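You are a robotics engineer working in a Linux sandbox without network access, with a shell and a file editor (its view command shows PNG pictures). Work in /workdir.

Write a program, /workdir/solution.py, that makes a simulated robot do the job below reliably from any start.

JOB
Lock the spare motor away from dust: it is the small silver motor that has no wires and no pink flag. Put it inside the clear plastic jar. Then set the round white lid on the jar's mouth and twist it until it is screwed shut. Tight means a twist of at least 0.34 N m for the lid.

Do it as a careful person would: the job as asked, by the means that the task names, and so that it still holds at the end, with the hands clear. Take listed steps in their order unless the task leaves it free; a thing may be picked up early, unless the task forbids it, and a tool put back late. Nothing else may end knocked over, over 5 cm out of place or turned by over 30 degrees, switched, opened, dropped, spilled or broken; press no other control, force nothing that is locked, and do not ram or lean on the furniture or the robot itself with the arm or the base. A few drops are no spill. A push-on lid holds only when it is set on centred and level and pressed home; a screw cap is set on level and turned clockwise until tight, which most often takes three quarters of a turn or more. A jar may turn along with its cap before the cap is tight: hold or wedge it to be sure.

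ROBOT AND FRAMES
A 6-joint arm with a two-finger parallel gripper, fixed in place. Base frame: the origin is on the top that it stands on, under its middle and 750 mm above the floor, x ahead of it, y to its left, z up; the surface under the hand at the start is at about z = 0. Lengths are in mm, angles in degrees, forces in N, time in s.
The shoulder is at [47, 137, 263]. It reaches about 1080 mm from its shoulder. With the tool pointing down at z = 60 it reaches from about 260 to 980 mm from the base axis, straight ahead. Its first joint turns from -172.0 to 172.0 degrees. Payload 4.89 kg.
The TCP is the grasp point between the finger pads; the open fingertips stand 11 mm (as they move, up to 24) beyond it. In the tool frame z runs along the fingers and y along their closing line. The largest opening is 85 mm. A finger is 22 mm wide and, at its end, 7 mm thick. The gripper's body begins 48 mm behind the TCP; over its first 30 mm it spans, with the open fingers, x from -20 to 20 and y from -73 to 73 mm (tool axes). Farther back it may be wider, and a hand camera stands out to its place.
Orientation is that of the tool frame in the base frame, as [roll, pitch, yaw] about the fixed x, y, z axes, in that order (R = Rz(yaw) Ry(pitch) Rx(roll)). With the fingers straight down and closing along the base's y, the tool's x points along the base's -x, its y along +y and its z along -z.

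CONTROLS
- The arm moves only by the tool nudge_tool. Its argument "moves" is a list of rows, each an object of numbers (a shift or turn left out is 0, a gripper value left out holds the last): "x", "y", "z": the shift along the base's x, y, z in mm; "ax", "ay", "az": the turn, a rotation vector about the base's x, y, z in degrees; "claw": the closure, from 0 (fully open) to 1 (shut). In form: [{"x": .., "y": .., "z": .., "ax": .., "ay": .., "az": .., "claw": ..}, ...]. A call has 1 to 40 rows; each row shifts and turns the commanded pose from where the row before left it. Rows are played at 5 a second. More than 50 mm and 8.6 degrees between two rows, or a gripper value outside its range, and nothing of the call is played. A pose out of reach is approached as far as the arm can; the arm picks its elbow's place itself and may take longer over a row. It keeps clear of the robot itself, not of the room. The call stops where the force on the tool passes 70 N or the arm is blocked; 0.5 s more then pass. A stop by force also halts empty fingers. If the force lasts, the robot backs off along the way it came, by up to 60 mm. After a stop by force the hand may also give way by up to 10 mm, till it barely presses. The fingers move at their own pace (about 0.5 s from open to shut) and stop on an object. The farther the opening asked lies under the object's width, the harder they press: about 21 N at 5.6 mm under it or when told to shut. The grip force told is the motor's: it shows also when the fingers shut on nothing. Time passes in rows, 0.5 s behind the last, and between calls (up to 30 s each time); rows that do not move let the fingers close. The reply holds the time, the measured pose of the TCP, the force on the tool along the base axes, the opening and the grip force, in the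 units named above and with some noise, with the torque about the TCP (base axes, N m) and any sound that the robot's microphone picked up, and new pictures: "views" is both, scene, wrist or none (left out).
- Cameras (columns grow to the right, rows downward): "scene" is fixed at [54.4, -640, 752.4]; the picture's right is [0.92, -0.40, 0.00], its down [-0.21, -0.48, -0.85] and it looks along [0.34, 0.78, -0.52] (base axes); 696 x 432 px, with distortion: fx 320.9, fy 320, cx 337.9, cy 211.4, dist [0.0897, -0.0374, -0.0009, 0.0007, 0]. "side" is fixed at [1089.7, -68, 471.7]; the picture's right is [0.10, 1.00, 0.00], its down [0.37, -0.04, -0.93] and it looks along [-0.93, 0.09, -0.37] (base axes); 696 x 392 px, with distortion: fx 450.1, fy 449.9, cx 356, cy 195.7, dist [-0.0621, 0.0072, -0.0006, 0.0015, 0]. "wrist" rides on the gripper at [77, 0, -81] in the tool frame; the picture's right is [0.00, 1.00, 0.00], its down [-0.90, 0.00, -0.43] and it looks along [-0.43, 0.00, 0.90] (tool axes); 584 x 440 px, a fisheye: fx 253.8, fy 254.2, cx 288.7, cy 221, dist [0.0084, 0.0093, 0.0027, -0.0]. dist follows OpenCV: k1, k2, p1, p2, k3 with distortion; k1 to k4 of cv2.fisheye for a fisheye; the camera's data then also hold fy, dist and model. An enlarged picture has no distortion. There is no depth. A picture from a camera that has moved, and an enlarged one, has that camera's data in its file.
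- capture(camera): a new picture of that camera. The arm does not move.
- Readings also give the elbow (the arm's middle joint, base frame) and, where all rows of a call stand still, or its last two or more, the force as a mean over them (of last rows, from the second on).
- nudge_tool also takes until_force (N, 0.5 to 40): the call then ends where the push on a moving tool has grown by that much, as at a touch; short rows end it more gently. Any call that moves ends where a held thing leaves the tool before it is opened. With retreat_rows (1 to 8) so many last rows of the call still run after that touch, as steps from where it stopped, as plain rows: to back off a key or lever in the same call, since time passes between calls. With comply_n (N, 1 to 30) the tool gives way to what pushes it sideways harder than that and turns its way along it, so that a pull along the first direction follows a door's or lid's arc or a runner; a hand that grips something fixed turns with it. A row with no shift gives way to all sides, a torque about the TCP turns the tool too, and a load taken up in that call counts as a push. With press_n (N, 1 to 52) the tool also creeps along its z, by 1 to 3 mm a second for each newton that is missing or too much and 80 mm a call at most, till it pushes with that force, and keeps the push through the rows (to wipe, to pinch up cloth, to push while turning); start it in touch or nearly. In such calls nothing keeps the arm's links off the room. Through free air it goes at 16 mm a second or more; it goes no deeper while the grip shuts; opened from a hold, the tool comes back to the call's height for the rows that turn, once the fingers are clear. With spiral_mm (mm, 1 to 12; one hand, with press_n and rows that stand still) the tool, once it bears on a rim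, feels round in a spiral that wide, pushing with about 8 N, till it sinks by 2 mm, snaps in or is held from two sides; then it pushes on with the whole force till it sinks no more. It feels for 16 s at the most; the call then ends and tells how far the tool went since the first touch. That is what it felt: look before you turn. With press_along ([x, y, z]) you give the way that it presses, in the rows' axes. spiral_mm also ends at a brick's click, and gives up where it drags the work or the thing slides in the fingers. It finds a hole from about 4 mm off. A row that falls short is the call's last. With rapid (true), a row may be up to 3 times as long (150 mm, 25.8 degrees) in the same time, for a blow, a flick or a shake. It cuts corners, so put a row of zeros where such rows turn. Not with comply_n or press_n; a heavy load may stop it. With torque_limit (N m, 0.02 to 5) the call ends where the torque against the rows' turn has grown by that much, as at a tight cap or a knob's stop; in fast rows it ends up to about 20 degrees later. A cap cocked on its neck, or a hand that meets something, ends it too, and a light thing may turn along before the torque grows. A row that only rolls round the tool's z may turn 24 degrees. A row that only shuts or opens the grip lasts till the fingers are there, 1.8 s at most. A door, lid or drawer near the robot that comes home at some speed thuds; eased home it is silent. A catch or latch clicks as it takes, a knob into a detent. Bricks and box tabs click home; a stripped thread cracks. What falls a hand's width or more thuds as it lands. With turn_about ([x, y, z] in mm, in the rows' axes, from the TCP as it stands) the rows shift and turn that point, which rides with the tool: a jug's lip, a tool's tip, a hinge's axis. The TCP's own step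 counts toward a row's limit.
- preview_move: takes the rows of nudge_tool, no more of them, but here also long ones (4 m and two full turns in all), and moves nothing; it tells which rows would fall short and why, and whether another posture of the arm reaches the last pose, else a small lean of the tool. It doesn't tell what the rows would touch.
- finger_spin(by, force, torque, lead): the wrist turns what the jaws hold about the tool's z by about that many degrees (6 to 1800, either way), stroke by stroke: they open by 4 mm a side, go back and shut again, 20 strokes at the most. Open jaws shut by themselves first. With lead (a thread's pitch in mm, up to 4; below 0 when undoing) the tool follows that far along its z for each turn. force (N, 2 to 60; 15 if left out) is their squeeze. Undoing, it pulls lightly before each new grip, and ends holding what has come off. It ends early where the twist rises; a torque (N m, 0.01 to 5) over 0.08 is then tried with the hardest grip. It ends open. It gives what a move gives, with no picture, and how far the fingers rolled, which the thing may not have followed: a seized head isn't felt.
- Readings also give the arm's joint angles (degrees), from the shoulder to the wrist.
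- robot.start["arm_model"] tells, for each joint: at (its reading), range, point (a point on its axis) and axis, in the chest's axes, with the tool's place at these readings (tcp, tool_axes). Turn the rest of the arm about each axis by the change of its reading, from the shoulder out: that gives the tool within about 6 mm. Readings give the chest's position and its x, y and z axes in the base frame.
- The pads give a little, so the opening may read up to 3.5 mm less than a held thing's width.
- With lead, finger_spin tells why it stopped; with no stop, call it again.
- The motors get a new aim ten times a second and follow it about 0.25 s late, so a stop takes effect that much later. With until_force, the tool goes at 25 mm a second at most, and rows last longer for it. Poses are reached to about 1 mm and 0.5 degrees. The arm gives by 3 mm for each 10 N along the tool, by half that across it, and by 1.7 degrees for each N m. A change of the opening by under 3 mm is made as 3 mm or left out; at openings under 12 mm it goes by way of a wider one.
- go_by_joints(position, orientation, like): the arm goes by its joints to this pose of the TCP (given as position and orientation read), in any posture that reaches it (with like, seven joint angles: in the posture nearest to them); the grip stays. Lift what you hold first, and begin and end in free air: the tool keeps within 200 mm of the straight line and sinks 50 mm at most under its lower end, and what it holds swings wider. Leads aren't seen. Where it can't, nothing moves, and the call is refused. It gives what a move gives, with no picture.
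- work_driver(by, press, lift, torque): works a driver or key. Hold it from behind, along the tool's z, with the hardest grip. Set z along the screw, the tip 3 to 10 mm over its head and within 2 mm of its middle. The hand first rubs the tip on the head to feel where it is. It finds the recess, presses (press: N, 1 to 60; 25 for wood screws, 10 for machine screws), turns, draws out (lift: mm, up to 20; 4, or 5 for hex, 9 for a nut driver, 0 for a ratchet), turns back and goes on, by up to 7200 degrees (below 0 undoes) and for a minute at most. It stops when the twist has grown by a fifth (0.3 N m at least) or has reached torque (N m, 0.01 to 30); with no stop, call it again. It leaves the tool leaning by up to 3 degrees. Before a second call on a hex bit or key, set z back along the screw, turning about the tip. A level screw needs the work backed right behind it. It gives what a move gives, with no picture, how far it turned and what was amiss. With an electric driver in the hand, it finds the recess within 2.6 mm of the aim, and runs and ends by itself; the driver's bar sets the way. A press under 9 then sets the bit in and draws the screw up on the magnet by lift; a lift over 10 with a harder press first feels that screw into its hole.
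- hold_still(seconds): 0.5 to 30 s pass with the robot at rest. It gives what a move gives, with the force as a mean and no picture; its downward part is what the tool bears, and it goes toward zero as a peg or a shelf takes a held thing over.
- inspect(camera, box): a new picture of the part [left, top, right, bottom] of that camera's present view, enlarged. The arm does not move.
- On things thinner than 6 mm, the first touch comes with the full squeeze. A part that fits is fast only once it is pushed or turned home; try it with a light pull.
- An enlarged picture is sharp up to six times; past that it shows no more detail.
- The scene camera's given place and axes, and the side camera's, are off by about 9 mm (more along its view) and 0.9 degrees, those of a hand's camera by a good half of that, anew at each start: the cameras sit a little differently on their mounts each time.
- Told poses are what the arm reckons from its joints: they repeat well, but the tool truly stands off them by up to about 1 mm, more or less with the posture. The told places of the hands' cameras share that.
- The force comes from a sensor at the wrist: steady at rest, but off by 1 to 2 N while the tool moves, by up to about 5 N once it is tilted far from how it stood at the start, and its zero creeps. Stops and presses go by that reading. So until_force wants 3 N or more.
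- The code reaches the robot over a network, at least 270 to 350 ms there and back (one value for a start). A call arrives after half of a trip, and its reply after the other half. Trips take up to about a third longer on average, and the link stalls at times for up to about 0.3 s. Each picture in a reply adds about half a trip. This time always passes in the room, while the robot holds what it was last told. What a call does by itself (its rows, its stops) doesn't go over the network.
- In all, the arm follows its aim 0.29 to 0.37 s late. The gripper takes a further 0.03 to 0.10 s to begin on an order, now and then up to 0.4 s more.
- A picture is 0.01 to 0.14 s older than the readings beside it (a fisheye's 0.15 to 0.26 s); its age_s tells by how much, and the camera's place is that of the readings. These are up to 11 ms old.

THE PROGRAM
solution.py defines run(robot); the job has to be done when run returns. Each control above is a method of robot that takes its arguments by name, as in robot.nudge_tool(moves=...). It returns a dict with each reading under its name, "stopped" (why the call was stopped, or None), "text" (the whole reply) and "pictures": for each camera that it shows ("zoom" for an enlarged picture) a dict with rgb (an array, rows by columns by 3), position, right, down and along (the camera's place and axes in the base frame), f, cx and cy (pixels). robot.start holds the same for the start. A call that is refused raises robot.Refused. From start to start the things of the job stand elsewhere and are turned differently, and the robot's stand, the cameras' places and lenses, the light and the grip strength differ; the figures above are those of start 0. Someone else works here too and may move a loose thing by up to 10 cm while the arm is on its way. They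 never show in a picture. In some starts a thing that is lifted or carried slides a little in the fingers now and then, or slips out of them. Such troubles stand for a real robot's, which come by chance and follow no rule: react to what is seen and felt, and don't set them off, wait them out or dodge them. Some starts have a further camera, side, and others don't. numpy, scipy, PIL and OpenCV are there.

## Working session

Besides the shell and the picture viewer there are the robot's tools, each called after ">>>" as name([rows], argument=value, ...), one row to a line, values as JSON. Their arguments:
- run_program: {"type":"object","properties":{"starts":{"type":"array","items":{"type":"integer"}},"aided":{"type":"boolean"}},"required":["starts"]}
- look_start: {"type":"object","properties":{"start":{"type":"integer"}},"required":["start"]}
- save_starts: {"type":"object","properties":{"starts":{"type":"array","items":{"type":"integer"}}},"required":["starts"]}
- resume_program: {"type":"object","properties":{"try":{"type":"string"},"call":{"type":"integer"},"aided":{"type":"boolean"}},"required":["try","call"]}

Start 0 reads:
time: 0.0
position: [593.0, 185.7, 325.7]
orientation: [180.0, 0.1, 180.0]
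contact_force: [0.0, 0.0, 0.0]
wrist_torque: [0.0, 0.0, 0.0]
opening: 85.3
grip_force: 0.0
joint angles: [5.5, 9.9, 0.0, 97.1, 107.0, 90.0, 5.4]
elbow: [132.1, 13.9, 681.9]
chest position: [0.1, 0.1, 262.9]
chest axes: [[1.0, 0.0, 0.0], [0.0, 1.0, 0.0], [0.0, 0.0, 1.0]]
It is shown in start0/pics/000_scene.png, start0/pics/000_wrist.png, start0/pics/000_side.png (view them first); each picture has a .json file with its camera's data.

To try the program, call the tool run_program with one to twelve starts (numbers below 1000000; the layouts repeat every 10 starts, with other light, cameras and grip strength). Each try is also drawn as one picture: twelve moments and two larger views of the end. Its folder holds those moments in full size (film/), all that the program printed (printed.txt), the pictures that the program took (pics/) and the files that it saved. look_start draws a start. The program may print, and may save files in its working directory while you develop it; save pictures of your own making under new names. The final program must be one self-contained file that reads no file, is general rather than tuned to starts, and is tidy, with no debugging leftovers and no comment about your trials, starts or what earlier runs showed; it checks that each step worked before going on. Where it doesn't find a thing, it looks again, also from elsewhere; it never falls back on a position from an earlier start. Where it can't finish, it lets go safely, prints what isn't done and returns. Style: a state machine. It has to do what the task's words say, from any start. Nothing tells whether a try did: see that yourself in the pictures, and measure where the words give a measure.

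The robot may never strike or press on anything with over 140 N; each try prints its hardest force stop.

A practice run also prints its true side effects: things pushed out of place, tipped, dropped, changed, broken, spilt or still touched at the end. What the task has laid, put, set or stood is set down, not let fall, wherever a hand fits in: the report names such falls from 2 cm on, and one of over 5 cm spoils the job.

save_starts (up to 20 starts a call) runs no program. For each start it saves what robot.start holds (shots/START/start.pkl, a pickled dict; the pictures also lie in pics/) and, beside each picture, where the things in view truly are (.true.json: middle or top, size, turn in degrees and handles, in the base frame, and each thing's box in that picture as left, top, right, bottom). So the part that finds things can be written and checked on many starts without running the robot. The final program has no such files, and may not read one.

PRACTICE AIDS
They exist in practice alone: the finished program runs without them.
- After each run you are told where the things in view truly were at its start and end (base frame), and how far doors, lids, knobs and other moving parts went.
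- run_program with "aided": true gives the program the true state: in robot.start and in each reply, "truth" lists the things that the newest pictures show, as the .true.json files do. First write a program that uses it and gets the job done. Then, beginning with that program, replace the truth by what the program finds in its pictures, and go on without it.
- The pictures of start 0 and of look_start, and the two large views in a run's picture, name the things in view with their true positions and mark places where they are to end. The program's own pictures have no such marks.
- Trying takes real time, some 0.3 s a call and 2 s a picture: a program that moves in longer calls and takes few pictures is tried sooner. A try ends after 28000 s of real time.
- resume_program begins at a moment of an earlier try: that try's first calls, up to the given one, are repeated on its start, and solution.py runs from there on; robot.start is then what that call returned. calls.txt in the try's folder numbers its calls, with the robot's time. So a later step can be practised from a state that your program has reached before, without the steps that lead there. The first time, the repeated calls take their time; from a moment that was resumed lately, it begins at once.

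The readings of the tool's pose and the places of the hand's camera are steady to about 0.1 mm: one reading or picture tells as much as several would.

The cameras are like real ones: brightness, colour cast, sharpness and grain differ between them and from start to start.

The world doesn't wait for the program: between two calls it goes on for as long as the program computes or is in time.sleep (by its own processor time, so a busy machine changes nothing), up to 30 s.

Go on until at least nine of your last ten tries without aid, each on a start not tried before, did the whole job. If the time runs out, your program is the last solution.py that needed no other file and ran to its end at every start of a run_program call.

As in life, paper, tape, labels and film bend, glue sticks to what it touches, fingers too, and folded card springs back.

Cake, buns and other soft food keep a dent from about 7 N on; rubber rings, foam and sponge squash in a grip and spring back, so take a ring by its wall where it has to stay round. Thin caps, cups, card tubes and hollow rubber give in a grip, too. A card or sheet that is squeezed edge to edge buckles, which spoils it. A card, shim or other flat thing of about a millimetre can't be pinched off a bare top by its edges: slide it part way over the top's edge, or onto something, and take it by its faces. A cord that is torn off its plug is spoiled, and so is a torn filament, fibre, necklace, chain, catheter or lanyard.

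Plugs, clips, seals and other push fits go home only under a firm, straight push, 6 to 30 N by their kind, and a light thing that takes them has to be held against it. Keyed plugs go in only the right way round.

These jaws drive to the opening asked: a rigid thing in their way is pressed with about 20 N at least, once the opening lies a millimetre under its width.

```bash
cd /workdir; ls -laR . | head -50; for f in start0/pics/*.json; do echo $f; cat $f; echo; done; nproc; python3 -c "import cv2, scipy, numpy, sys; print(cv2.__version__, scipy.__version__, numpy.__version__, sys.version)"
```

```text
.:
total 16
drwxr-xr-x  4 agent agent 4096 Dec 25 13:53 .
drwxr-xr-x 22 root  root  4096 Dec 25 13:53 ..
drwxr-xr-x  2 agent agent 4096 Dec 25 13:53 pics
drwxr-xr-x  3 agent agent 4096 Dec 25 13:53 start0

./pics:
total 8
drwxr-xr-x 2 agent agent 4096 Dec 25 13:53 .
drwxr-xr-x 4 agent agent 4096 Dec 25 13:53 ..

./start0:
total 12
drwxr-xr-x 3 agent agent 4096 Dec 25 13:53 .
drwxr-xr-x 4 agent agent 4096 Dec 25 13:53 ..
drwxr-xr-x 2 agent agent 4096 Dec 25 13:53 pics

./start0/pics:
total 1068
drwxr-xr-x 2 agent agent   4096 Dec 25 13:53 .
drwxr-xr-x 3 agent agent   4096 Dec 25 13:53 ..
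-rw-r--r-- 1 agent agent    274 Jan  1  1970 000_scene.json
-rw-r--r-- 1 agent agent 410951 Jan  1  1970 000_scene.png
-rw-r--r-- 1 agent agent    273 Jan  1  1970 000_side.json
-rw-r--r-- 1 agent agent 335555 Jan  1  1970 000_side.png
-rw-r--r-- 1 agent agent    265 Jan  1  1970 000_wrist.json
-rw-r--r-- 1 agent agent 319940 Jan  1  1970 000_wrist.png
start0/pics/000_scene.json
{"position": [54.4, -640.0, 752.4], "right": [0.9172, -0.3985, 0.0], "down": [-0.2073, -0.4771, -0.8541], "along": [0.3404, 0.7833, -0.5202], "f": 320.9, "cx": 337.9, "cy": 211.4, "fy": 320.0, "dist": [0.0897, -0.0374, -0.0009, 0.0007, 0], "model": "radial", "age_s": 0.025}
start0/pics/000_side.json
{"position": [1089.7, -68.0, 471.7], "right": [0.0982, 0.9952, 0.0], "down": [0.3671, -0.0362, -0.9295], "along": [-0.925, 0.0913, -0.3689], "f": 450.1, "cx": 356.0, "cy": 195.7, "fy": 449.9, "dist": [-0.0621, 0.0072, -0.0006, 0.0015, 0], "model": "radial", "age_s": 0.022}
start0/pics/000_wrist.json
{"position": [515.3, 185.3, 405.6], "right": [-0.0004, 1.0, -0.0009], "down": [0.9019, 0.0008, 0.432], "along": [0.432, -0.0006, -0.9019], "f": 253.8, "cx": 288.7, "cy": 221.0, "fy": 254.2, "dist": [0.0084, 0.0093, 0.0027, -0.0], "model": "fisheye", "age_s": 0.188}
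2
4.12.0 1.16.1 2.3.5 3.13.15 (main, Aug  5 2026, 12:25:43) [GCC 15.3.0]
```

View /workdir/start0/pics/000_scene.png

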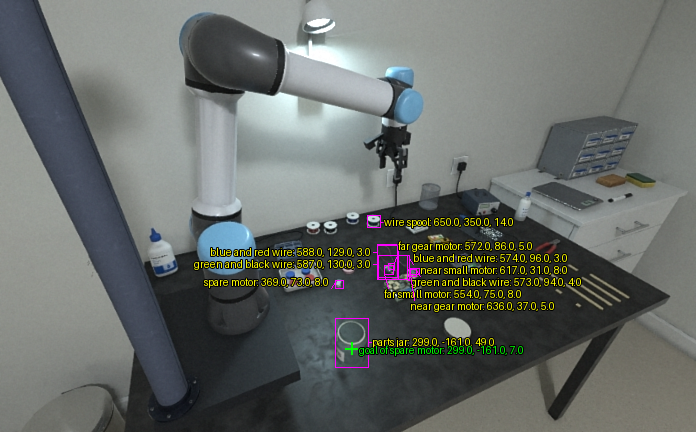

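View /workdir/start0/pics/000_wrist.png

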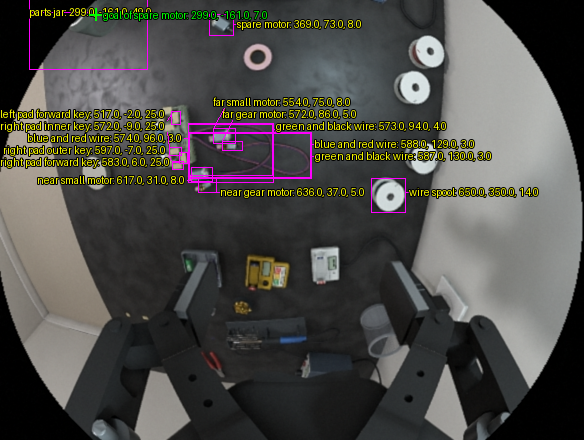

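View /workdir/start0/pics/000_side.png

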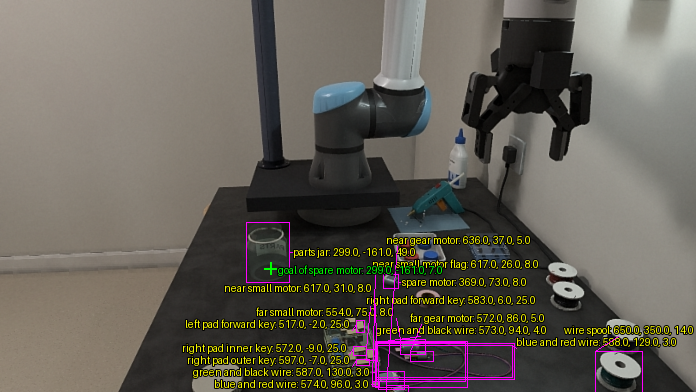

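>>> save_starts(starts=[0,1,2,3,4,5,6,7,8,9,10,11,12,13,14,15,16,17,18,19])

```text
shots/0: start.pkl, pics/000_scene.true.json, pics/000_wrist.true.json, pics/000_side.true.json
shots/1: start.pkl, pics/000_scene.true.json, pics/000_wrist.true.json, pics/000_side.true.json
shots/2: start.pkl, pics/000_scene.true.json, pics/000_wrist.true.json, pics/000_side.true.json
shots/3: start.pkl, pics/000_scene.true.json, pics/000_wrist.true.json, pics/000_side.true.json
shots/4: start.pkl, pics/000_scene.true.json, pics/000_wrist.true.json, pics/000_side.true.json
shots/5: start.pkl, pics/000_scene.true.json, pics/000_wrist.true.json, pics/000_side.true.json
shots/6: start.pkl, pics/000_scene.true.json, pics/000_wrist.true.json, pics/000_side.true.json
shots/7: start.pkl, pics/000_scene.true.json, pics/000_wrist.true.json, pics/000_side.true.json
shots/8: start.pkl, pics/000_scene.true.json, pics/000_wrist.true.json, pics/000_side.true.json
shots/9: start.pkl, pics/000_scene.true.json, pics/000_wrist.true.json, pics/000_side.true.json
shots/10: start.pkl, pics/000_scene.true.json, pics/000_wrist.true.json, pics/000_side.true.json
shots/11: start.pkl, pics/000_scene.true.json, pics/000_wrist.true.json, pics/000_side.true.json
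shots/12: start.pkl, pics/000_scene.true.json, pics/000_wrist.true.json, pics/000_side.true.json
shots/13: start.pkl, pics/000_scene.true.json, pics/000_wrist.true.json, pics/000_side.true.json
shots/14: start.pkl, pics/000_scene.true.json, pics/000_wrist.true.json, pics/000_side.true.json
shots/15: start.pkl, pics/000_scene.true.json, pics/000_wrist.true.json, pics/000_side.true.json
shots/16: start.pkl, pics/000_scene.true.json, pics/000_wrist.true.json, pics/000_side.true.json
shots/17: start.pkl, pics/000_scene.true.json, pics/000_wrist.true.json, pics/000_side.true.json
shots/18: start.pkl, pics/000_scene.true.json, pics/000_wrist.true.json, pics/000_side.true.json
shots/19: start.pkl, pics/000_scene.true.json, pics/000_wrist.true.json, pics/000_side.true.json
```

```bash
cd /workdir; ls -R shots/0; cat shots/0/pics/000_scene.true.json | python3 -m json.tool | head -150; python3 -c "
import pickle
d=pickle.load(open('shots/0/start.pkl','rb'))
for k,v in d.items():
    if k=='pictures':
        for c,p in v.items(): print(c,{a:(b if a!='rgb' else b.shape) for a,b in p.items()})
    else: print(k,v)
"
```

```text
shots/0:
pics
start.pkl

shots/0/pics:
000_scene.json
000_scene.png
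000_scene.true.json
000_side.json
000_side.png
000_side.true.json
000_wrist.json
000_wrist.png
000_wrist.true.json
{
    "time_s": 0.0,
    "things": [
        {
            "name": "spare motor",
            "centre": [
                369.0,
                73.0,
                8.0
            ],
            "size": [
                20.0,
                29.0,
                15.0
            ],
            "yaw": -39.0,
            "tilt": 0,
            "foot_top_z": [
                0.0,
                15.0
            ],
            "box": [
                335,
                280,
                343,
                288
            ]
        },
        {
            "name": "parts jar",
            "centre": [
                299.0,
                -161.0,
                49.0
            ],
            "size": [
                80.0,
                80.0,
                98.0
            ],
            "yaw": -100.0,
            "tilt": 0,
            "foot_top_z": [
                0.0,
                98.0
            ],
            "box": [
                335,
                318,
                368,
                367
            ]
        },
        {
            "name": "green and black wire",
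            "centre": [
                587.0,
                130.0,
                3.0
            ],
            "corners": [
                [
                    597.0,
                    211.0,
                    1.0
                ],
                [
                    555.0,
                    15.0,
                    12.0
                ],
                [
                    555.0,
                    15.0,
                    12.0
                ],
                [
                    619.0,
                    201.0,
                    1.0
                ]
            ],
            "top_z": 12.0,
            "box": [
                377,
                244,
                398,
                279
            ]
        },
        {
            "name": "blue and red wire",
            "centre": [
                588.0,
                129.0,
                3.0
            ],
            "corners": [
                [
                    593.0,
                    206.0,
                    1.0
                ],
                [
                    553.0,
                    15.0,
                    12.0
                ],
                [
                    553.0,
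                    15.0,
                    12.0
                ],
                [
                    617.0,
                    201.0,
                    1.0
                ]
            ],
            "top_z": 12.0,
            "box": [
                377,
                245,
                397,
                277
            ]
        },
        {
            "name": "blue and red wire",
            "centre": [
                574.0,
                96.0,
                3.0
            ],
            "corners": [
                [
                    593.0,
                    145.0,
                    3.0
                ],
                [
                    548.0,
                    134.0,
                    2.0
                ],
                [
                    546.0,
                    14.0,
                    12.0
                ],
stopped None
text time: 0.0
position: [593.0, 185.7, 325.7]
orientation: [180.0, 0.1, 180.0]
contact_force: [0.0, 0.0, 0.0]
wrist_torque: [0.0, 0.0, 0.0]
opening: 85.3
grip_force: 0.0
joint angles: [5.5, 9.9, 0.0, 97.1, 107.0, 90.0, 5.4]
elbow: [132.1, 13.9, 681.9]
chest position: [0.1, 0.1, 262.9]
chest axes: [[1.0, 0.0, 0.0], [0.0, 1.0, 0.0], [0.0, 0.0, 1.0]]
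time 0.0
position [593.0, 185.7, 325.7]
orientation [180.0, 0.1, 180.0]
contact_force [0.0, 0.0, 0.0]
wrist_torque [0.0, 0.0, 0.0]
opening 85.3
grip_force 0.0
joint angles [5.5, 9.9, 0.0, 97.1, 107.0, 90.0, 5.4]
elbow [132.1, 13.9, 681.9]
chest position [0.1, 0.1, 262.9]
chest axes [[1.0, 0.0, 0.0], [0.0, 1.0, 0.0], [0.0, 0.0, 1.0]]
scene {'position': array([  54.4, -640. ,  752.4]), 'right': array([ 0.9172, -0.3985,  0.    ]), 'down': array([-0.2073, -0.4771, -0.8541]), 'along': array([ 0.3404,  0.7833, -0.5202]), 'f': 320.9, 'cx': 337.9, 'cy': 211.4, 'fy': 320.0, 'dist': array([ 0.0897, -0.0374, -0.0009,  0.0007,  0.    ]), 'model': 'radial', 'age_s': 0.025, 'rgb': (432, 696, 3)}
wrist {'position': array([515.3, 185.3, 405.6]), 'right': array([-4.e-04,  1.e+00, -9.e-04]), 'down': array([9.019e-01, 8.000e-04, 4.320e-01]), 'along': array([ 4.320e-01, -6.000e-04, -9.019e-01]), 'f': 253.8, 'cx': 288.7, 'cy': 221.0, 'fy': 254.2, 'dist': array([ 0.0084,  0.0093,  0.0027, -0.    ]), 'model': 'fisheye', 'age_s': 0.188, 'rgb': (440, 584, 3)}
side {'position': array([1089.7,  -68. ,  471.7]), 'right': array([0.0982, 0.9952, 0.    ]), 'down': array([ 0.3671, -0.0362, -0.9295]), 'along': array([-0.925 ,  0.0913, -0.3689]), 'f': 450.1, 'cx': 356.0, 'cy': 195.7, 'fy': 449.9, 'dist': array([-0.0621,  0.0072, -0.0006,  0.0015,  0.    ]), 'model': 'radial', 'age_s': 0.022, 'rgb': (392, 696, 3)}
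arm_model {'at': [5.47, 9.86, 0.0, 97.06, 107.03, 90.03, 5.43], 'range': [[-170.0, 170.0], [-95.0, 112.0], [0.0, 0.0], [2.0, 164.0], [-66.0, 273.0], [-170.0, 170.0], [-175.0, 175.0]], 'point': [[60.0, 0.0, 0.0], [46.8, 137.4, 0.0], [46.8, 137.4, 0.0], [131.8, 13.9, 418.8], [505.1, 49.6, 304.7], [493.0, 176.1, 304.7], [592.7, 185.6, 204.9]], 'axis': [[0.0, 0.0, 1.0], [-0.0953, 0.9954, 0.0], [0.0, 0.0, 0.0], [-0.0953, 0.9954, 0.0], [0.0953, -0.9954, 0.0], [-0.9954, -0.0953, -0.002], [0.0021, -0.0003, -1.0]], 'slides': [False, False, False, False, False, False, False], 'tcp': [593.0, 185.5, 62.9], 'tool_axes': [[-1.0, -0.0006, -0.0021], [-0.0006, 1.0, -0.0003], [0.0021, -0.0003, -1.0]]}
```

```bash
cd /workdir; python3 -c "
import json,pickle
for s in range(20):
    d=pickle.load(open(f'shots/{s}/start.pkl','rb'))
    print('==',s,d['position'],d['orientation'],d['joint angles'],d['chest position'], d['scene']['position'], d['side']['position'] if 'side' in d else None)
    seen={}
    for c in ['scene','wrist','side']:
        try: t=json.load(open(f'shots/{s}/pics/000_{c}.true.json'))
        except: continue
        for th in t['things']:
            seen.setdefault(th['name'],th)
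        other={k:v for k,v in t.items() if k not in('things','time_s')}
        if other and s==0: print(c,other)
    if s<2: print(list(seen))
    for n,th in seen.items():
        if 'spare' in n or 'jar' in n or 'lid' in n or 'cap' in n: print('   ',{k:v for k,v in th.items() if k!='box'})
"
```

```text
Traceback (most recent call last):
  File "<string>", line 5, in <module>
    print('==',s,d['position'],d['orientation'],d['joint angles'],d['chest position'], d['scene']['position'], d['side']['position'] if 'side' in d else None)
                                                                                       ~^^^^^^^^^
KeyError: 'scene'
```

```bash
cd /workdir; mkdir -p v; python3 -c "
import cv2,numpy as np
for c in ['scene','wrist','side']:
    ims=[cv2.imread(f'shots/{s}/pics/000_{c}.png') for s in range(10)]
    print([i.shape for i in ims])
    h=max(i.shape[0] for i in ims);w=max(i.shape[1] for i in ims)
    ims=[cv2.copyMakeBorder(i,0,h-i.shape[0],0,w-i.shape[1],0) for i in ims]
    for k in range(2):
        sub=ims[k*6:k*6+6]
        while len(sub)<6: sub.append(np.zeros_like(ims[0]))
        cv2.imwrite(f'v/m_{c}{k}.png',np.vstack([np.hstack(sub[i*2:i*2+2]) for i in range(3)]))
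"
```

```text
[(432, 696, 3), (432, 696, 3), (432, 696, 3), (432, 696, 3), (432, 696, 3), (432, 696, 3), (432, 696, 3), (432, 696, 3), (432, 696, 3), (432, 696, 3)]
[(440, 584, 3), (440, 584, 3), (440, 584, 3), (440, 584, 3), (440, 584, 3), (440, 584, 3), (440, 584, 3), (440, 584, 3), (440, 584, 3), (440, 584, 3)]
[(392, 696, 3), (392, 696, 3), (392, 696, 3), (392, 696, 3), (392, 696, 3), (392, 696, 3), (392, 696, 3), (392, 696, 3), (392, 696, 3), (392, 696, 3)]
```

```bash
cd /workdir; python3 -c "
import json,pickle
for s in range(20):
    d=pickle.load(open(f'shots/{s}/start.pkl','rb'))
    P=d['pictures']
    print('==',s,d['position'],d['orientation'],d['joint angles'],d['chest position'], P['scene']['position'], P['side']['position'] if 'side' in P else None)
    seen={}
    for c in ['scene','wrist','side']:
        try: t=json.load(open(f'shots/{s}/pics/000_{c}.true.json'))
        except: continue
        for th in t['things']:
            seen.setdefault(th['name'],th)
        other={k:v for k,v in t.items() if k not in('things','time_s')}
        if other and s==0: print(c,other)
    if s<2: print(list(seen))
    for n,th in seen.items():
        if 'spare' in n or 'jar' in n or 'lid' in n or 'cap' in n: print('   ',{k:v for k,v in th.items() if k!='box'})
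"
```

```text
== 0 [593.0, 185.7, 325.7] [180.0, 0.1, 180.0] [5.5, 9.9, 0.0, 97.1, 107.0, 90.0, 5.4] [0.1, 0.1, 262.9] [  54.4 -640.   752.4] [1089.7  -68.   471.7]
['spare motor', 'parts jar', 'green and black wire', 'blue and red wire', 'far gear motor', 'far small motor', 'right pad forward key', 'near small motor', 'near small motor flag', 'right pad outer key', 'wire spool', 'near gear motor', 'right pad inner key', 'left pad forward key']
    {'name': 'spare motor', 'centre': [369.0, 73.0, 8.0], 'size': [20.0, 29.0, 15.0], 'yaw': -39.0, 'tilt': 0, 'foot_top_z': [0.0, 15.0]}
    {'name': 'parts jar', 'centre': [299.0, -161.0, 49.0], 'size': [80.0, 80.0, 98.0], 'yaw': -100.0, 'tilt': 0, 'foot_top_z': [0.0, 98.0]}
== 1 [508.4, -101.0, 387.4] [180.0, 0.1, -180.0] [-29.7, -6.6, 0.0, 104.8, 98.3, 89.9, -29.7] [0.1, 0.1, 263.0] [ 222.3 -491.2  590.1] [  60.7 -729.2  462.5]
['spare motor', 'parts jar', 'left pad reverse key', 'left pad outer key', 'left pad inner key', 'left pad forward key', 'remote control lid', 'right pad inner key', 'right pad reverse key', 'lithium cell', 'right pad forward key', 'right pad outer key', 'remote control', 'lid', 'far small motor', 'near small motor']
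    {'name': 'spare motor', 'centre': [456.0, 73.0, 8.0], 'size': [20.0, 29.0, 15.0], 'yaw': 145.0, 'tilt': 0, 'foot_top_z': [0.0, 15.0]}
    {'name': 'parts jar', 'centre': [462.0, -311.0, 49.0], 'size': [80.0, 80.0, 98.0], 'yaw': 84.0, 'tilt': 0, 'foot_top_z': [0.0, 98.0]}
    {'name': 'remote control lid', 'centre': [600.0, -20.0, 20.0], 'handles': [[599.0, 16.0, 20.0]], 'moves': 'turns', 'axis': [1.0, 0.1, 0.0], 'pivot': [603.0, -56.0, 14.0], 'now': -0.0, 'shut_open': [0.0, 125.0]}
    {'name': 'lid', 'centre': [650.0, -210.0, 8.0], 'size': [68.0, 68.0, 15.0], 'yaw': 0.0, 'tilt': 0, 'foot_top_z': [0.0, 15.0]}
== 2 [394.7, -394.6, 351.0] [-180.0, 0.0, -179.9] [-64.7, 2.6, 0.0, 101.4, 104.0, 90.0, -64.8] [-0.1, 0.1, 263.0] [  55.3 -642.1  750.6] [1055.   250.4  404.3]
    {'name': 'spare motor', 'centre': [479.0, 185.0, 8.0], 'size': [20.0, 29.0, 15.0], 'yaw': -55.0, 'tilt': 0, 'foot_top_z': [0.0, 15.0]}
    {'name': 'parts jar', 'centre': [300.0, -260.0, 49.0], 'size': [80.0, 80.0, 98.0], 'yaw': -90.0, 'tilt': 0, 'foot_top_z': [0.0, 98.0]}
    {'name': 'lid', 'centre': [600.0, -210.0, 8.0], 'size': [68.0, 68.0, 15.0], 'yaw': 0.0, 'tilt': 0, 'foot_top_z': [0.0, 15.0]}
== 3 [530.2, -240.6, 414.9] [-179.9, 0.0, -180.0] [-41.8, 2.7, 0.0, 91.8, 94.6, 90.1, -41.8] [0.2, -0.3, 262.9] [ 219.9 -639.3  751.9] [1463.1  -64.7  476.9]
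    {'name': 'spare motor', 'centre': [488.0, 1.0, 8.0], 'size': [20.0, 29.0, 15.0], 'yaw': -21.0, 'tilt': 0, 'foot_top_z': [0.0, 15.0]}
    {'name': 'parts jar', 'centre': [321.0, -109.0, 49.0], 'size': [80.0, 80.0, 98.0], 'yaw': 9.0, 'tilt': 0, 'foot_top_z': [0.0, 98.0]}
    {'name': 'lid', 'centre': [650.0, -210.0, 8.0], 'size': [68.0, 68.0, 15.0], 'yaw': 0.0, 'tilt': 0, 'foot_top_z': [0.0, 15.0]}
== 4 [319.7, -402.4, 373.3] [179.9, 0.0, -180.0] [-73.4, -3.4, 0.0, 104.0, 100.5, 90.0, -73.4] [0.0, 0.0, 263.0] [ 407.  -640.7  593.7] [1012.7 -489.   423.2]
    {'name': 'spare motor', 'centre': [409.0, 59.0, 8.0], 'size': [20.0, 29.0, 15.0], 'yaw': -59.0, 'tilt': 0, 'foot_top_z': [0.0, 15.0]}
    {'name': 'parts jar', 'centre': [287.0, -205.0, 49.0], 'size': [80.0, 80.0, 98.0], 'yaw': -3.0, 'tilt': 0, 'foot_top_z': [0.0, 98.0]}
== 5 [537.7, 94.5, 349.9] [-180.0, -0.1, -180.0] [-4.8, -1.5, 0.0, 105.7, 104.1, 90.0, -4.7] [0.1, 0.1, 262.9] [ 405.6 -493.3  589.7] [-143.7 -560.9  468.8]
    {'name': 'spare motor', 'centre': [486.0, 54.0, 8.0], 'size': [20.0, 29.0, 15.0], 'yaw': -19.0, 'tilt': 0, 'foot_top_z': [0.0, 15.0]}
    {'name': 'parts jar', 'centre': [369.0, -205.0, 49.0], 'size': [80.0, 80.0, 98.0], 'yaw': -147.0, 'tilt': 0, 'foot_top_z': [0.0, 98.0]}
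    {'name': 'remote control lid', 'centre': [600.0, -20.0, 20.0], 'handles': [[599.0, 16.0, 20.0]], 'moves': 'turns', 'axis': [1.0, 0.1, 0.0], 'pivot': [603.0, -56.0, 14.0], 'now': -0.0, 'shut_open': [0.0, 125.0]}
== 6 [238.7, -467.8, 332.2] [-180.0, 0.0, 179.9] [-84.7, 1.0, 0.0, 105.8, 106.8, 90.0, -84.6] [-0.0, -0.1, 262.8] [ 403.6 -644.   748.3] [1314.5 -192.4  646.4]
    {'name': 'spare motor', 'centre': [419.0, -58.0, 8.0], 'size': [20.0, 29.0, 15.0], 'yaw': 84.0, 'tilt': 0, 'foot_top_z': [0.0, 15.0]}
    {'name': 'parts jar', 'centre': [256.0, -213.0, 49.0], 'size': [80.0, 80.0, 98.0], 'yaw': 57.0, 'tilt': 0, 'foot_top_z': [0.0, 98.0]}
== 7 [481.1, 171.8, 391.1] [-180.0, -0.1, -179.9] [5.1, -7.3, 0.0, 104.8, 97.4, 90.0, 5.0] [0.0, 0.0, 263.0] [  51.8 -489.6  591.8] [1122.7  -93.3  477.7]
    {'name': 'spare motor', 'centre': [375.0, -50.0, 8.0], 'size': [20.0, 29.0, 15.0], 'yaw': -137.0, 'tilt': 0, 'foot_top_z': [0.0, 15.0]}
    {'name': 'parts jar', 'centre': [364.0, -214.0, 49.0], 'size': [80.0, 80.0, 98.0], 'yaw': -103.0, 'tilt': 0, 'foot_top_z': [0.0, 98.0]}
    {'name': 'bottle cap', 'centre': [341.0, 171.0, 10.0], 'size': [31.0, 30.0, 12.0], 'yaw': 90.0, 'tilt': 0, 'foot_top_z': [4.0, 16.0]}
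== 8 [432.9, 125.9, 389.8] [-180.0, 0.1, -179.9] [-1.3, -16.5, 0.0, 112.2, 95.8, 90.0, -1.4] [0.2, 0.0, 263.0] [ 226.2 -492.5  590.6] [ 952.9 -496.4  400.5]
    {'name': 'spare motor', 'centre': [536.0, -90.0, 8.0], 'size': [20.0, 29.0, 15.0], 'yaw': 168.0, 'tilt': 0, 'foot_top_z': [0.0, 15.0]}
    {'name': 'parts jar', 'centre': [425.0, -214.0, 49.0], 'size': [80.0, 80.0, 98.0], 'yaw': -95.0, 'tilt': 0, 'foot_top_z': [0.0, 98.0]}
    {'name': 'bottle cap', 'centre': [291.0, 130.0, 10.0], 'size': [31.0, 30.0, 12.0], 'yaw': 30.0, 'tilt': 0, 'foot_top_z': [4.0, 16.0]}
== 9 [384.9, -220.8, 332.5] [180.0, 0.0, -180.0] [-54.2, -15.0, 0.0, 119.6, 104.7, 90.0, -54.2] [0.0, -0.2, 263.2] [  51.8 -639.4  752.2] [-329.7 -432.6  473.6]
    {'name': 'spare motor', 'centre': [408.0, 184.0, 8.0], 'size': [20.0, 29.0, 15.0], 'yaw': -58.0, 'tilt': 0, 'foot_top_z': [0.0, 15.0]}
    {'name': 'parts jar', 'centre': [276.0, -206.0, 49.0], 'size': [80.0, 80.0, 98.0], 'yaw': 12.0, 'tilt': 0, 'foot_top_z': [0.0, 98.0]}
    {'name': 'lid', 'centre': [600.0, -210.0, 8.0], 'size': [68.0, 68.0, 15.0], 'yaw': 0.0, 'tilt': 0, 'foot_top_z': [0.0, 15.0]}
    {'name': 'remote control lid', 'centre': [550.0, -20.0, 20.0], 'handles': [[549.0, 16.0, 20.0]], 'moves': 'turns', 'axis': [1.0, 0.1, 0.0], 'pivot': [553.0, -56.0, 14.0], 'now': -0.0, 'shut_open': [0.0, 125.0]}
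== 10 [303.5, -351.7, 312.7] [179.9, -0.2, -179.8] [-73.5, -8.6, 0.0, 117.7, 108.9, 90.1, -73.6] [0.1, -0.0, 263.0] [  57.9 -642.5  752.3] [1292.   283.2  618.2]
    {'name': 'spare motor', 'centre': [369.0, 73.0, 8.0], 'size': [20.0, 29.0, 15.0], 'yaw': -39.0, 'tilt': 0, 'foot_top_z': [0.0, 15.0]}
    {'name': 'parts jar', 'centre': [299.0, -161.0, 49.0], 'size': [80.0, 80.0, 98.0], 'yaw': -100.0, 'tilt': 0, 'foot_top_z': [0.0, 98.0]}
    {'name': 'lid', 'centre': [600.0, -210.0, 8.0], 'size': [68.0, 68.0, 15.0], 'yaw': 0.0, 'tilt': 0, 'foot_top_z': [0.0, 15.0]}
== 11 [265.2, -364.0, 371.4] [-179.9, 0.0, 180.0] [-79.3, -12.4, 0.0, 111.9, 99.6, 90.0, -79.3] [0.1, -0.0, 262.9] [  59.9 -644.6  593.1] [ 901.4 -724.1  331.3]
    {'name': 'spare motor', 'centre': [456.0, 73.0, 8.0], 'size': [20.0, 29.0, 15.0], 'yaw': 145.0, 'tilt': 0, 'foot_top_z': [0.0, 15.0]}
    {'name': 'parts jar', 'centre': [462.0, -311.0, 49.0], 'size': [80.0, 80.0, 98.0], 'yaw': 84.0, 'tilt': 0, 'foot_top_z': [0.0, 98.0]}
== 12 [387.0, -275.3, 344.2] [180.0, 0.0, -180.0] [-58.4, -10.1, 0.0, 114.1, 104.1, 90.0, -58.4] [-0.1, 0.1, 263.2] [  59.1 -498.5  590.3] [ 163.6 -744.6  507.7]
    {'name': 'spare motor', 'centre': [479.0, 185.0, 8.0], 'size': [20.0, 29.0, 15.0], 'yaw': -55.0, 'tilt': 0, 'foot_top_z': [0.0, 15.0]}
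    {'name': 'parts jar', 'centre': [300.0, -260.0, 49.0], 'size': [80.0, 80.0, 98.0], 'yaw': -90.0, 'tilt': 0, 'foot_top_z': [0.0, 98.0]}
    {'name': 'lid', 'centre': [600.0, -210.0, 8.0], 'size': [68.0, 68.0, 15.0], 'yaw': 0.0, 'tilt': 0, 'foot_top_z': [0.0, 15.0]}
    {'name': 'remote control lid', 'centre': [550.0, -20.0, 20.0], 'handles': [[549.0, 16.0, 20.0]], 'moves': 'turns', 'axis': [1.0, 0.1, 0.0], 'pivot': [553.0, -56.0, 14.0], 'now': -0.0, 'shut_open': [0.0, 125.0]}
== 13 [501.1, 174.1, 416.5] [180.0, 0.0, 180.0] [5.1, -4.9, 0.0, 98.9, 94.1, 90.0, 5.1] [-0.1, -0.1, 262.9] [  59.5 -497.2  751. ] [ 132.1 -744.5  498.4]
    {'name': 'spare motor', 'centre': [488.0, 1.0, 8.0], 'size': [20.0, 29.0, 15.0], 'yaw': -21.0, 'tilt': 0, 'foot_top_z': [0.0, 15.0]}
    {'name': 'parts jar', 'centre': [321.0, -109.0, 49.0], 'size': [80.0, 80.0, 98.0], 'yaw': 9.0, 'tilt': 0, 'foot_top_z': [0.0, 98.0]}
    {'name': 'bottle cap', 'centre': [341.0, 171.0, 10.0], 'size': [31.0, 30.0, 12.0], 'yaw': 90.0, 'tilt': 0, 'foot_top_z': [4.0, 16.0]}
== 14 [535.5, -86.6, 350.7] [-180.0, 0.0, -180.0] [-26.4, -2.1, 0.0, 106.2, 104.0, 90.0, -26.4] [-0.0, 0.0, 263.0] [  52.3 -490.7  590.5] [-105.7 -689.6  408.8]
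    {'name': 'spare motor', 'centre': [409.0, 59.0, 8.0], 'size': [20.0, 29.0, 15.0], 'yaw': -59.0, 'tilt': 0, 'foot_top_z': [0.0, 15.0]}
    {'name': 'parts jar', 'centre': [287.0, -205.0, 49.0], 'size': [80.0, 80.0, 98.0], 'yaw': -3.0, 'tilt': 0, 'foot_top_z': [0.0, 98.0]}
    {'name': 'remote control lid', 'centre': [600.0, -20.0, 20.0], 'handles': [[599.0, 16.0, 20.0]], 'moves': 'turns', 'axis': [1.0, 0.1, 0.0], 'pivot': [603.0, -56.0, 14.0], 'now': -0.0, 'shut_open': [0.0, 125.0]}
    {'name': 'lid', 'centre': [650.0, -210.0, 8.0], 'size': [68.0, 68.0, 15.0], 'yaw': 0.0, 'tilt': 0, 'foot_top_z': [0.0, 15.0]}
== 15 [277.2, -452.4, 372.4] [180.0, 0.0, -180.0] [-79.8, -0.2, 0.0, 101.1, 100.9, 90.0, -79.8] [-0.0, 0.1, 263.0] [ 403.6 -641.   590.7] [ 878.3 -719.5  474.8]
    {'name': 'spare motor', 'centre': [486.0, 54.0, 8.0], 'size': [20.0, 29.0, 15.0], 'yaw': -19.0, 'tilt': 0, 'foot_top_z': [0.0, 15.0]}
    {'name': 'parts jar', 'centre': [369.0, -205.0, 49.0], 'size': [80.0, 80.0, 98.0], 'yaw': -147.0, 'tilt': 0, 'foot_top_z': [0.0, 98.0]}
== 16 [234.3, -515.9, 346.0] [180.0, 0.0, -179.9] [-85.6, 6.5, 0.0, 97.9, 104.4, 90.0, -85.7] [-0.2, 0.0, 263.1] [ 399.7 -643.4  588.1] [1001.2   30.1  348.2]
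    {'name': 'spare motor', 'centre': [419.0, -58.0, 8.0], 'size': [20.0, 29.0, 15.0], 'yaw': 84.0, 'tilt': 0, 'foot_top_z': [0.0, 15.0]}
    {'name': 'parts jar', 'centre': [256.0, -213.0, 49.0], 'size': [80.0, 80.0, 98.0], 'yaw': 57.0, 'tilt': 0, 'foot_top_z': [0.0, 98.0]}
== 17 [433.4, 129.6, 401.0] [-180.0, 0.0, -180.0] [-0.7, -16.3, 0.0, 110.4, 94.1, 90.0, -0.7] [-0.1, 0.0, 263.0] [  57.3 -492.1  752.2] [1140.2   48.6  342.8]
    {'name': 'spare motor', 'centre': [375.0, -50.0, 8.0], 'size': [20.0, 29.0, 15.0], 'yaw': -137.0, 'tilt': 0, 'foot_top_z': [0.0, 15.0]}
    {'name': 'parts jar', 'centre': [364.0, -214.0, 49.0], 'size': [80.0, 80.0, 98.0], 'yaw': -103.0, 'tilt': 0, 'foot_top_z': [0.0, 98.0]}
    {'name': 'bottle cap', 'centre': [341.0, 130.0, 10.0], 'size': [31.0, 30.0, 12.0], 'yaw': 30.0, 'tilt': 0, 'foot_top_z': [4.0, 16.0]}
    {'name': 'card box lid', 'centre': [320.0, 300.0, 20.0], 'handles': [[327.0, 336.0, 20.0]], 'moves': 'turns', 'axis': [0.99, -0.1, 0.0], 'pivot': [316.0, 264.0, 14.0], 'now': -0.0, 'shut_open': [0.0, 125.0]}
    {'name': 'remote control lid', 'centre': [600.0, -20.0, 20.0], 'handles': [[599.0, 16.0, 20.0]], 'moves': 'turns', 'axis': [1.0, 0.1, 0.0], 'pivot': [603.0, -56.0, 14.0], 'now': -0.0, 'shut_open': [0.0, 125.0]}
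== 18 [443.8, 75.2, 351.1] [-180.0, 0.1, -180.0] [-8.9, -16.0, 0.0, 117.5, 101.6, 90.0, -8.9] [-0.1, -0.2, 263.1] [ 222.2 -490.2  591.1] [ 660.5 -746.7  330.2]
    {'name': 'spare motor', 'centre': [536.0, -90.0, 8.0], 'size': [20.0, 29.0, 15.0], 'yaw': 168.0, 'tilt': 0, 'foot_top_z': [0.0, 15.0]}
    {'name': 'parts jar', 'centre': [425.0, -214.0, 49.0], 'size': [80.0, 80.0, 98.0], 'yaw': -95.0, 'tilt': 0, 'foot_top_z': [0.0, 98.0]}
    {'name': 'remote control lid', 'centre': [550.0, -20.0, 20.0], 'handles': [[549.0, 16.0, 20.0]], 'moves': 'turns', 'axis': [1.0, 0.1, 0.0], 'pivot': [553.0, -56.0, 14.0], 'now': -0.0, 'shut_open': [0.0, 125.0]}
== 19 [496.4, -123.1, 377.6] [-180.0, 0.0, 180.0] [-32.9, -7.2, 0.0, 106.8, 99.6, 90.0, -32.9] [0.1, 0.1, 262.9] [ 216.6 -490.4  751.2] [ 875.9 -499.8  548.7]
    {'name': 'spare motor', 'centre': [408.0, 184.0, 8.0], 'size': [20.0, 29.0, 15.0], 'yaw': -58.0, 'tilt': 0, 'foot_top_z': [0.0, 15.0]}
    {'name': 'parts jar', 'centre': [276.0, -206.0, 49.0], 'size': [80.0, 80.0, 98.0], 'yaw': 12.0, 'tilt': 0, 'foot_top_z': [0.0, 98.0]}
    {'name': 'remote control lid', 'centre': [550.0, -20.0, 20.0], 'handles': [[549.0, 16.0, 20.0]], 'moves': 'turns', 'axis': [1.0, 0.1, 0.0], 'pivot': [553.0, -56.0, 14.0], 'now': -0.0, 'shut_open': [0.0, 125.0]}
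    {'name': 'lid', 'centre': [600.0, -210.0, 8.0], 'size': [68.0, 68.0, 15.0], 'yaw': 0.0, 'tilt': 0, 'foot_top_z': [0.0, 15.0]}
```

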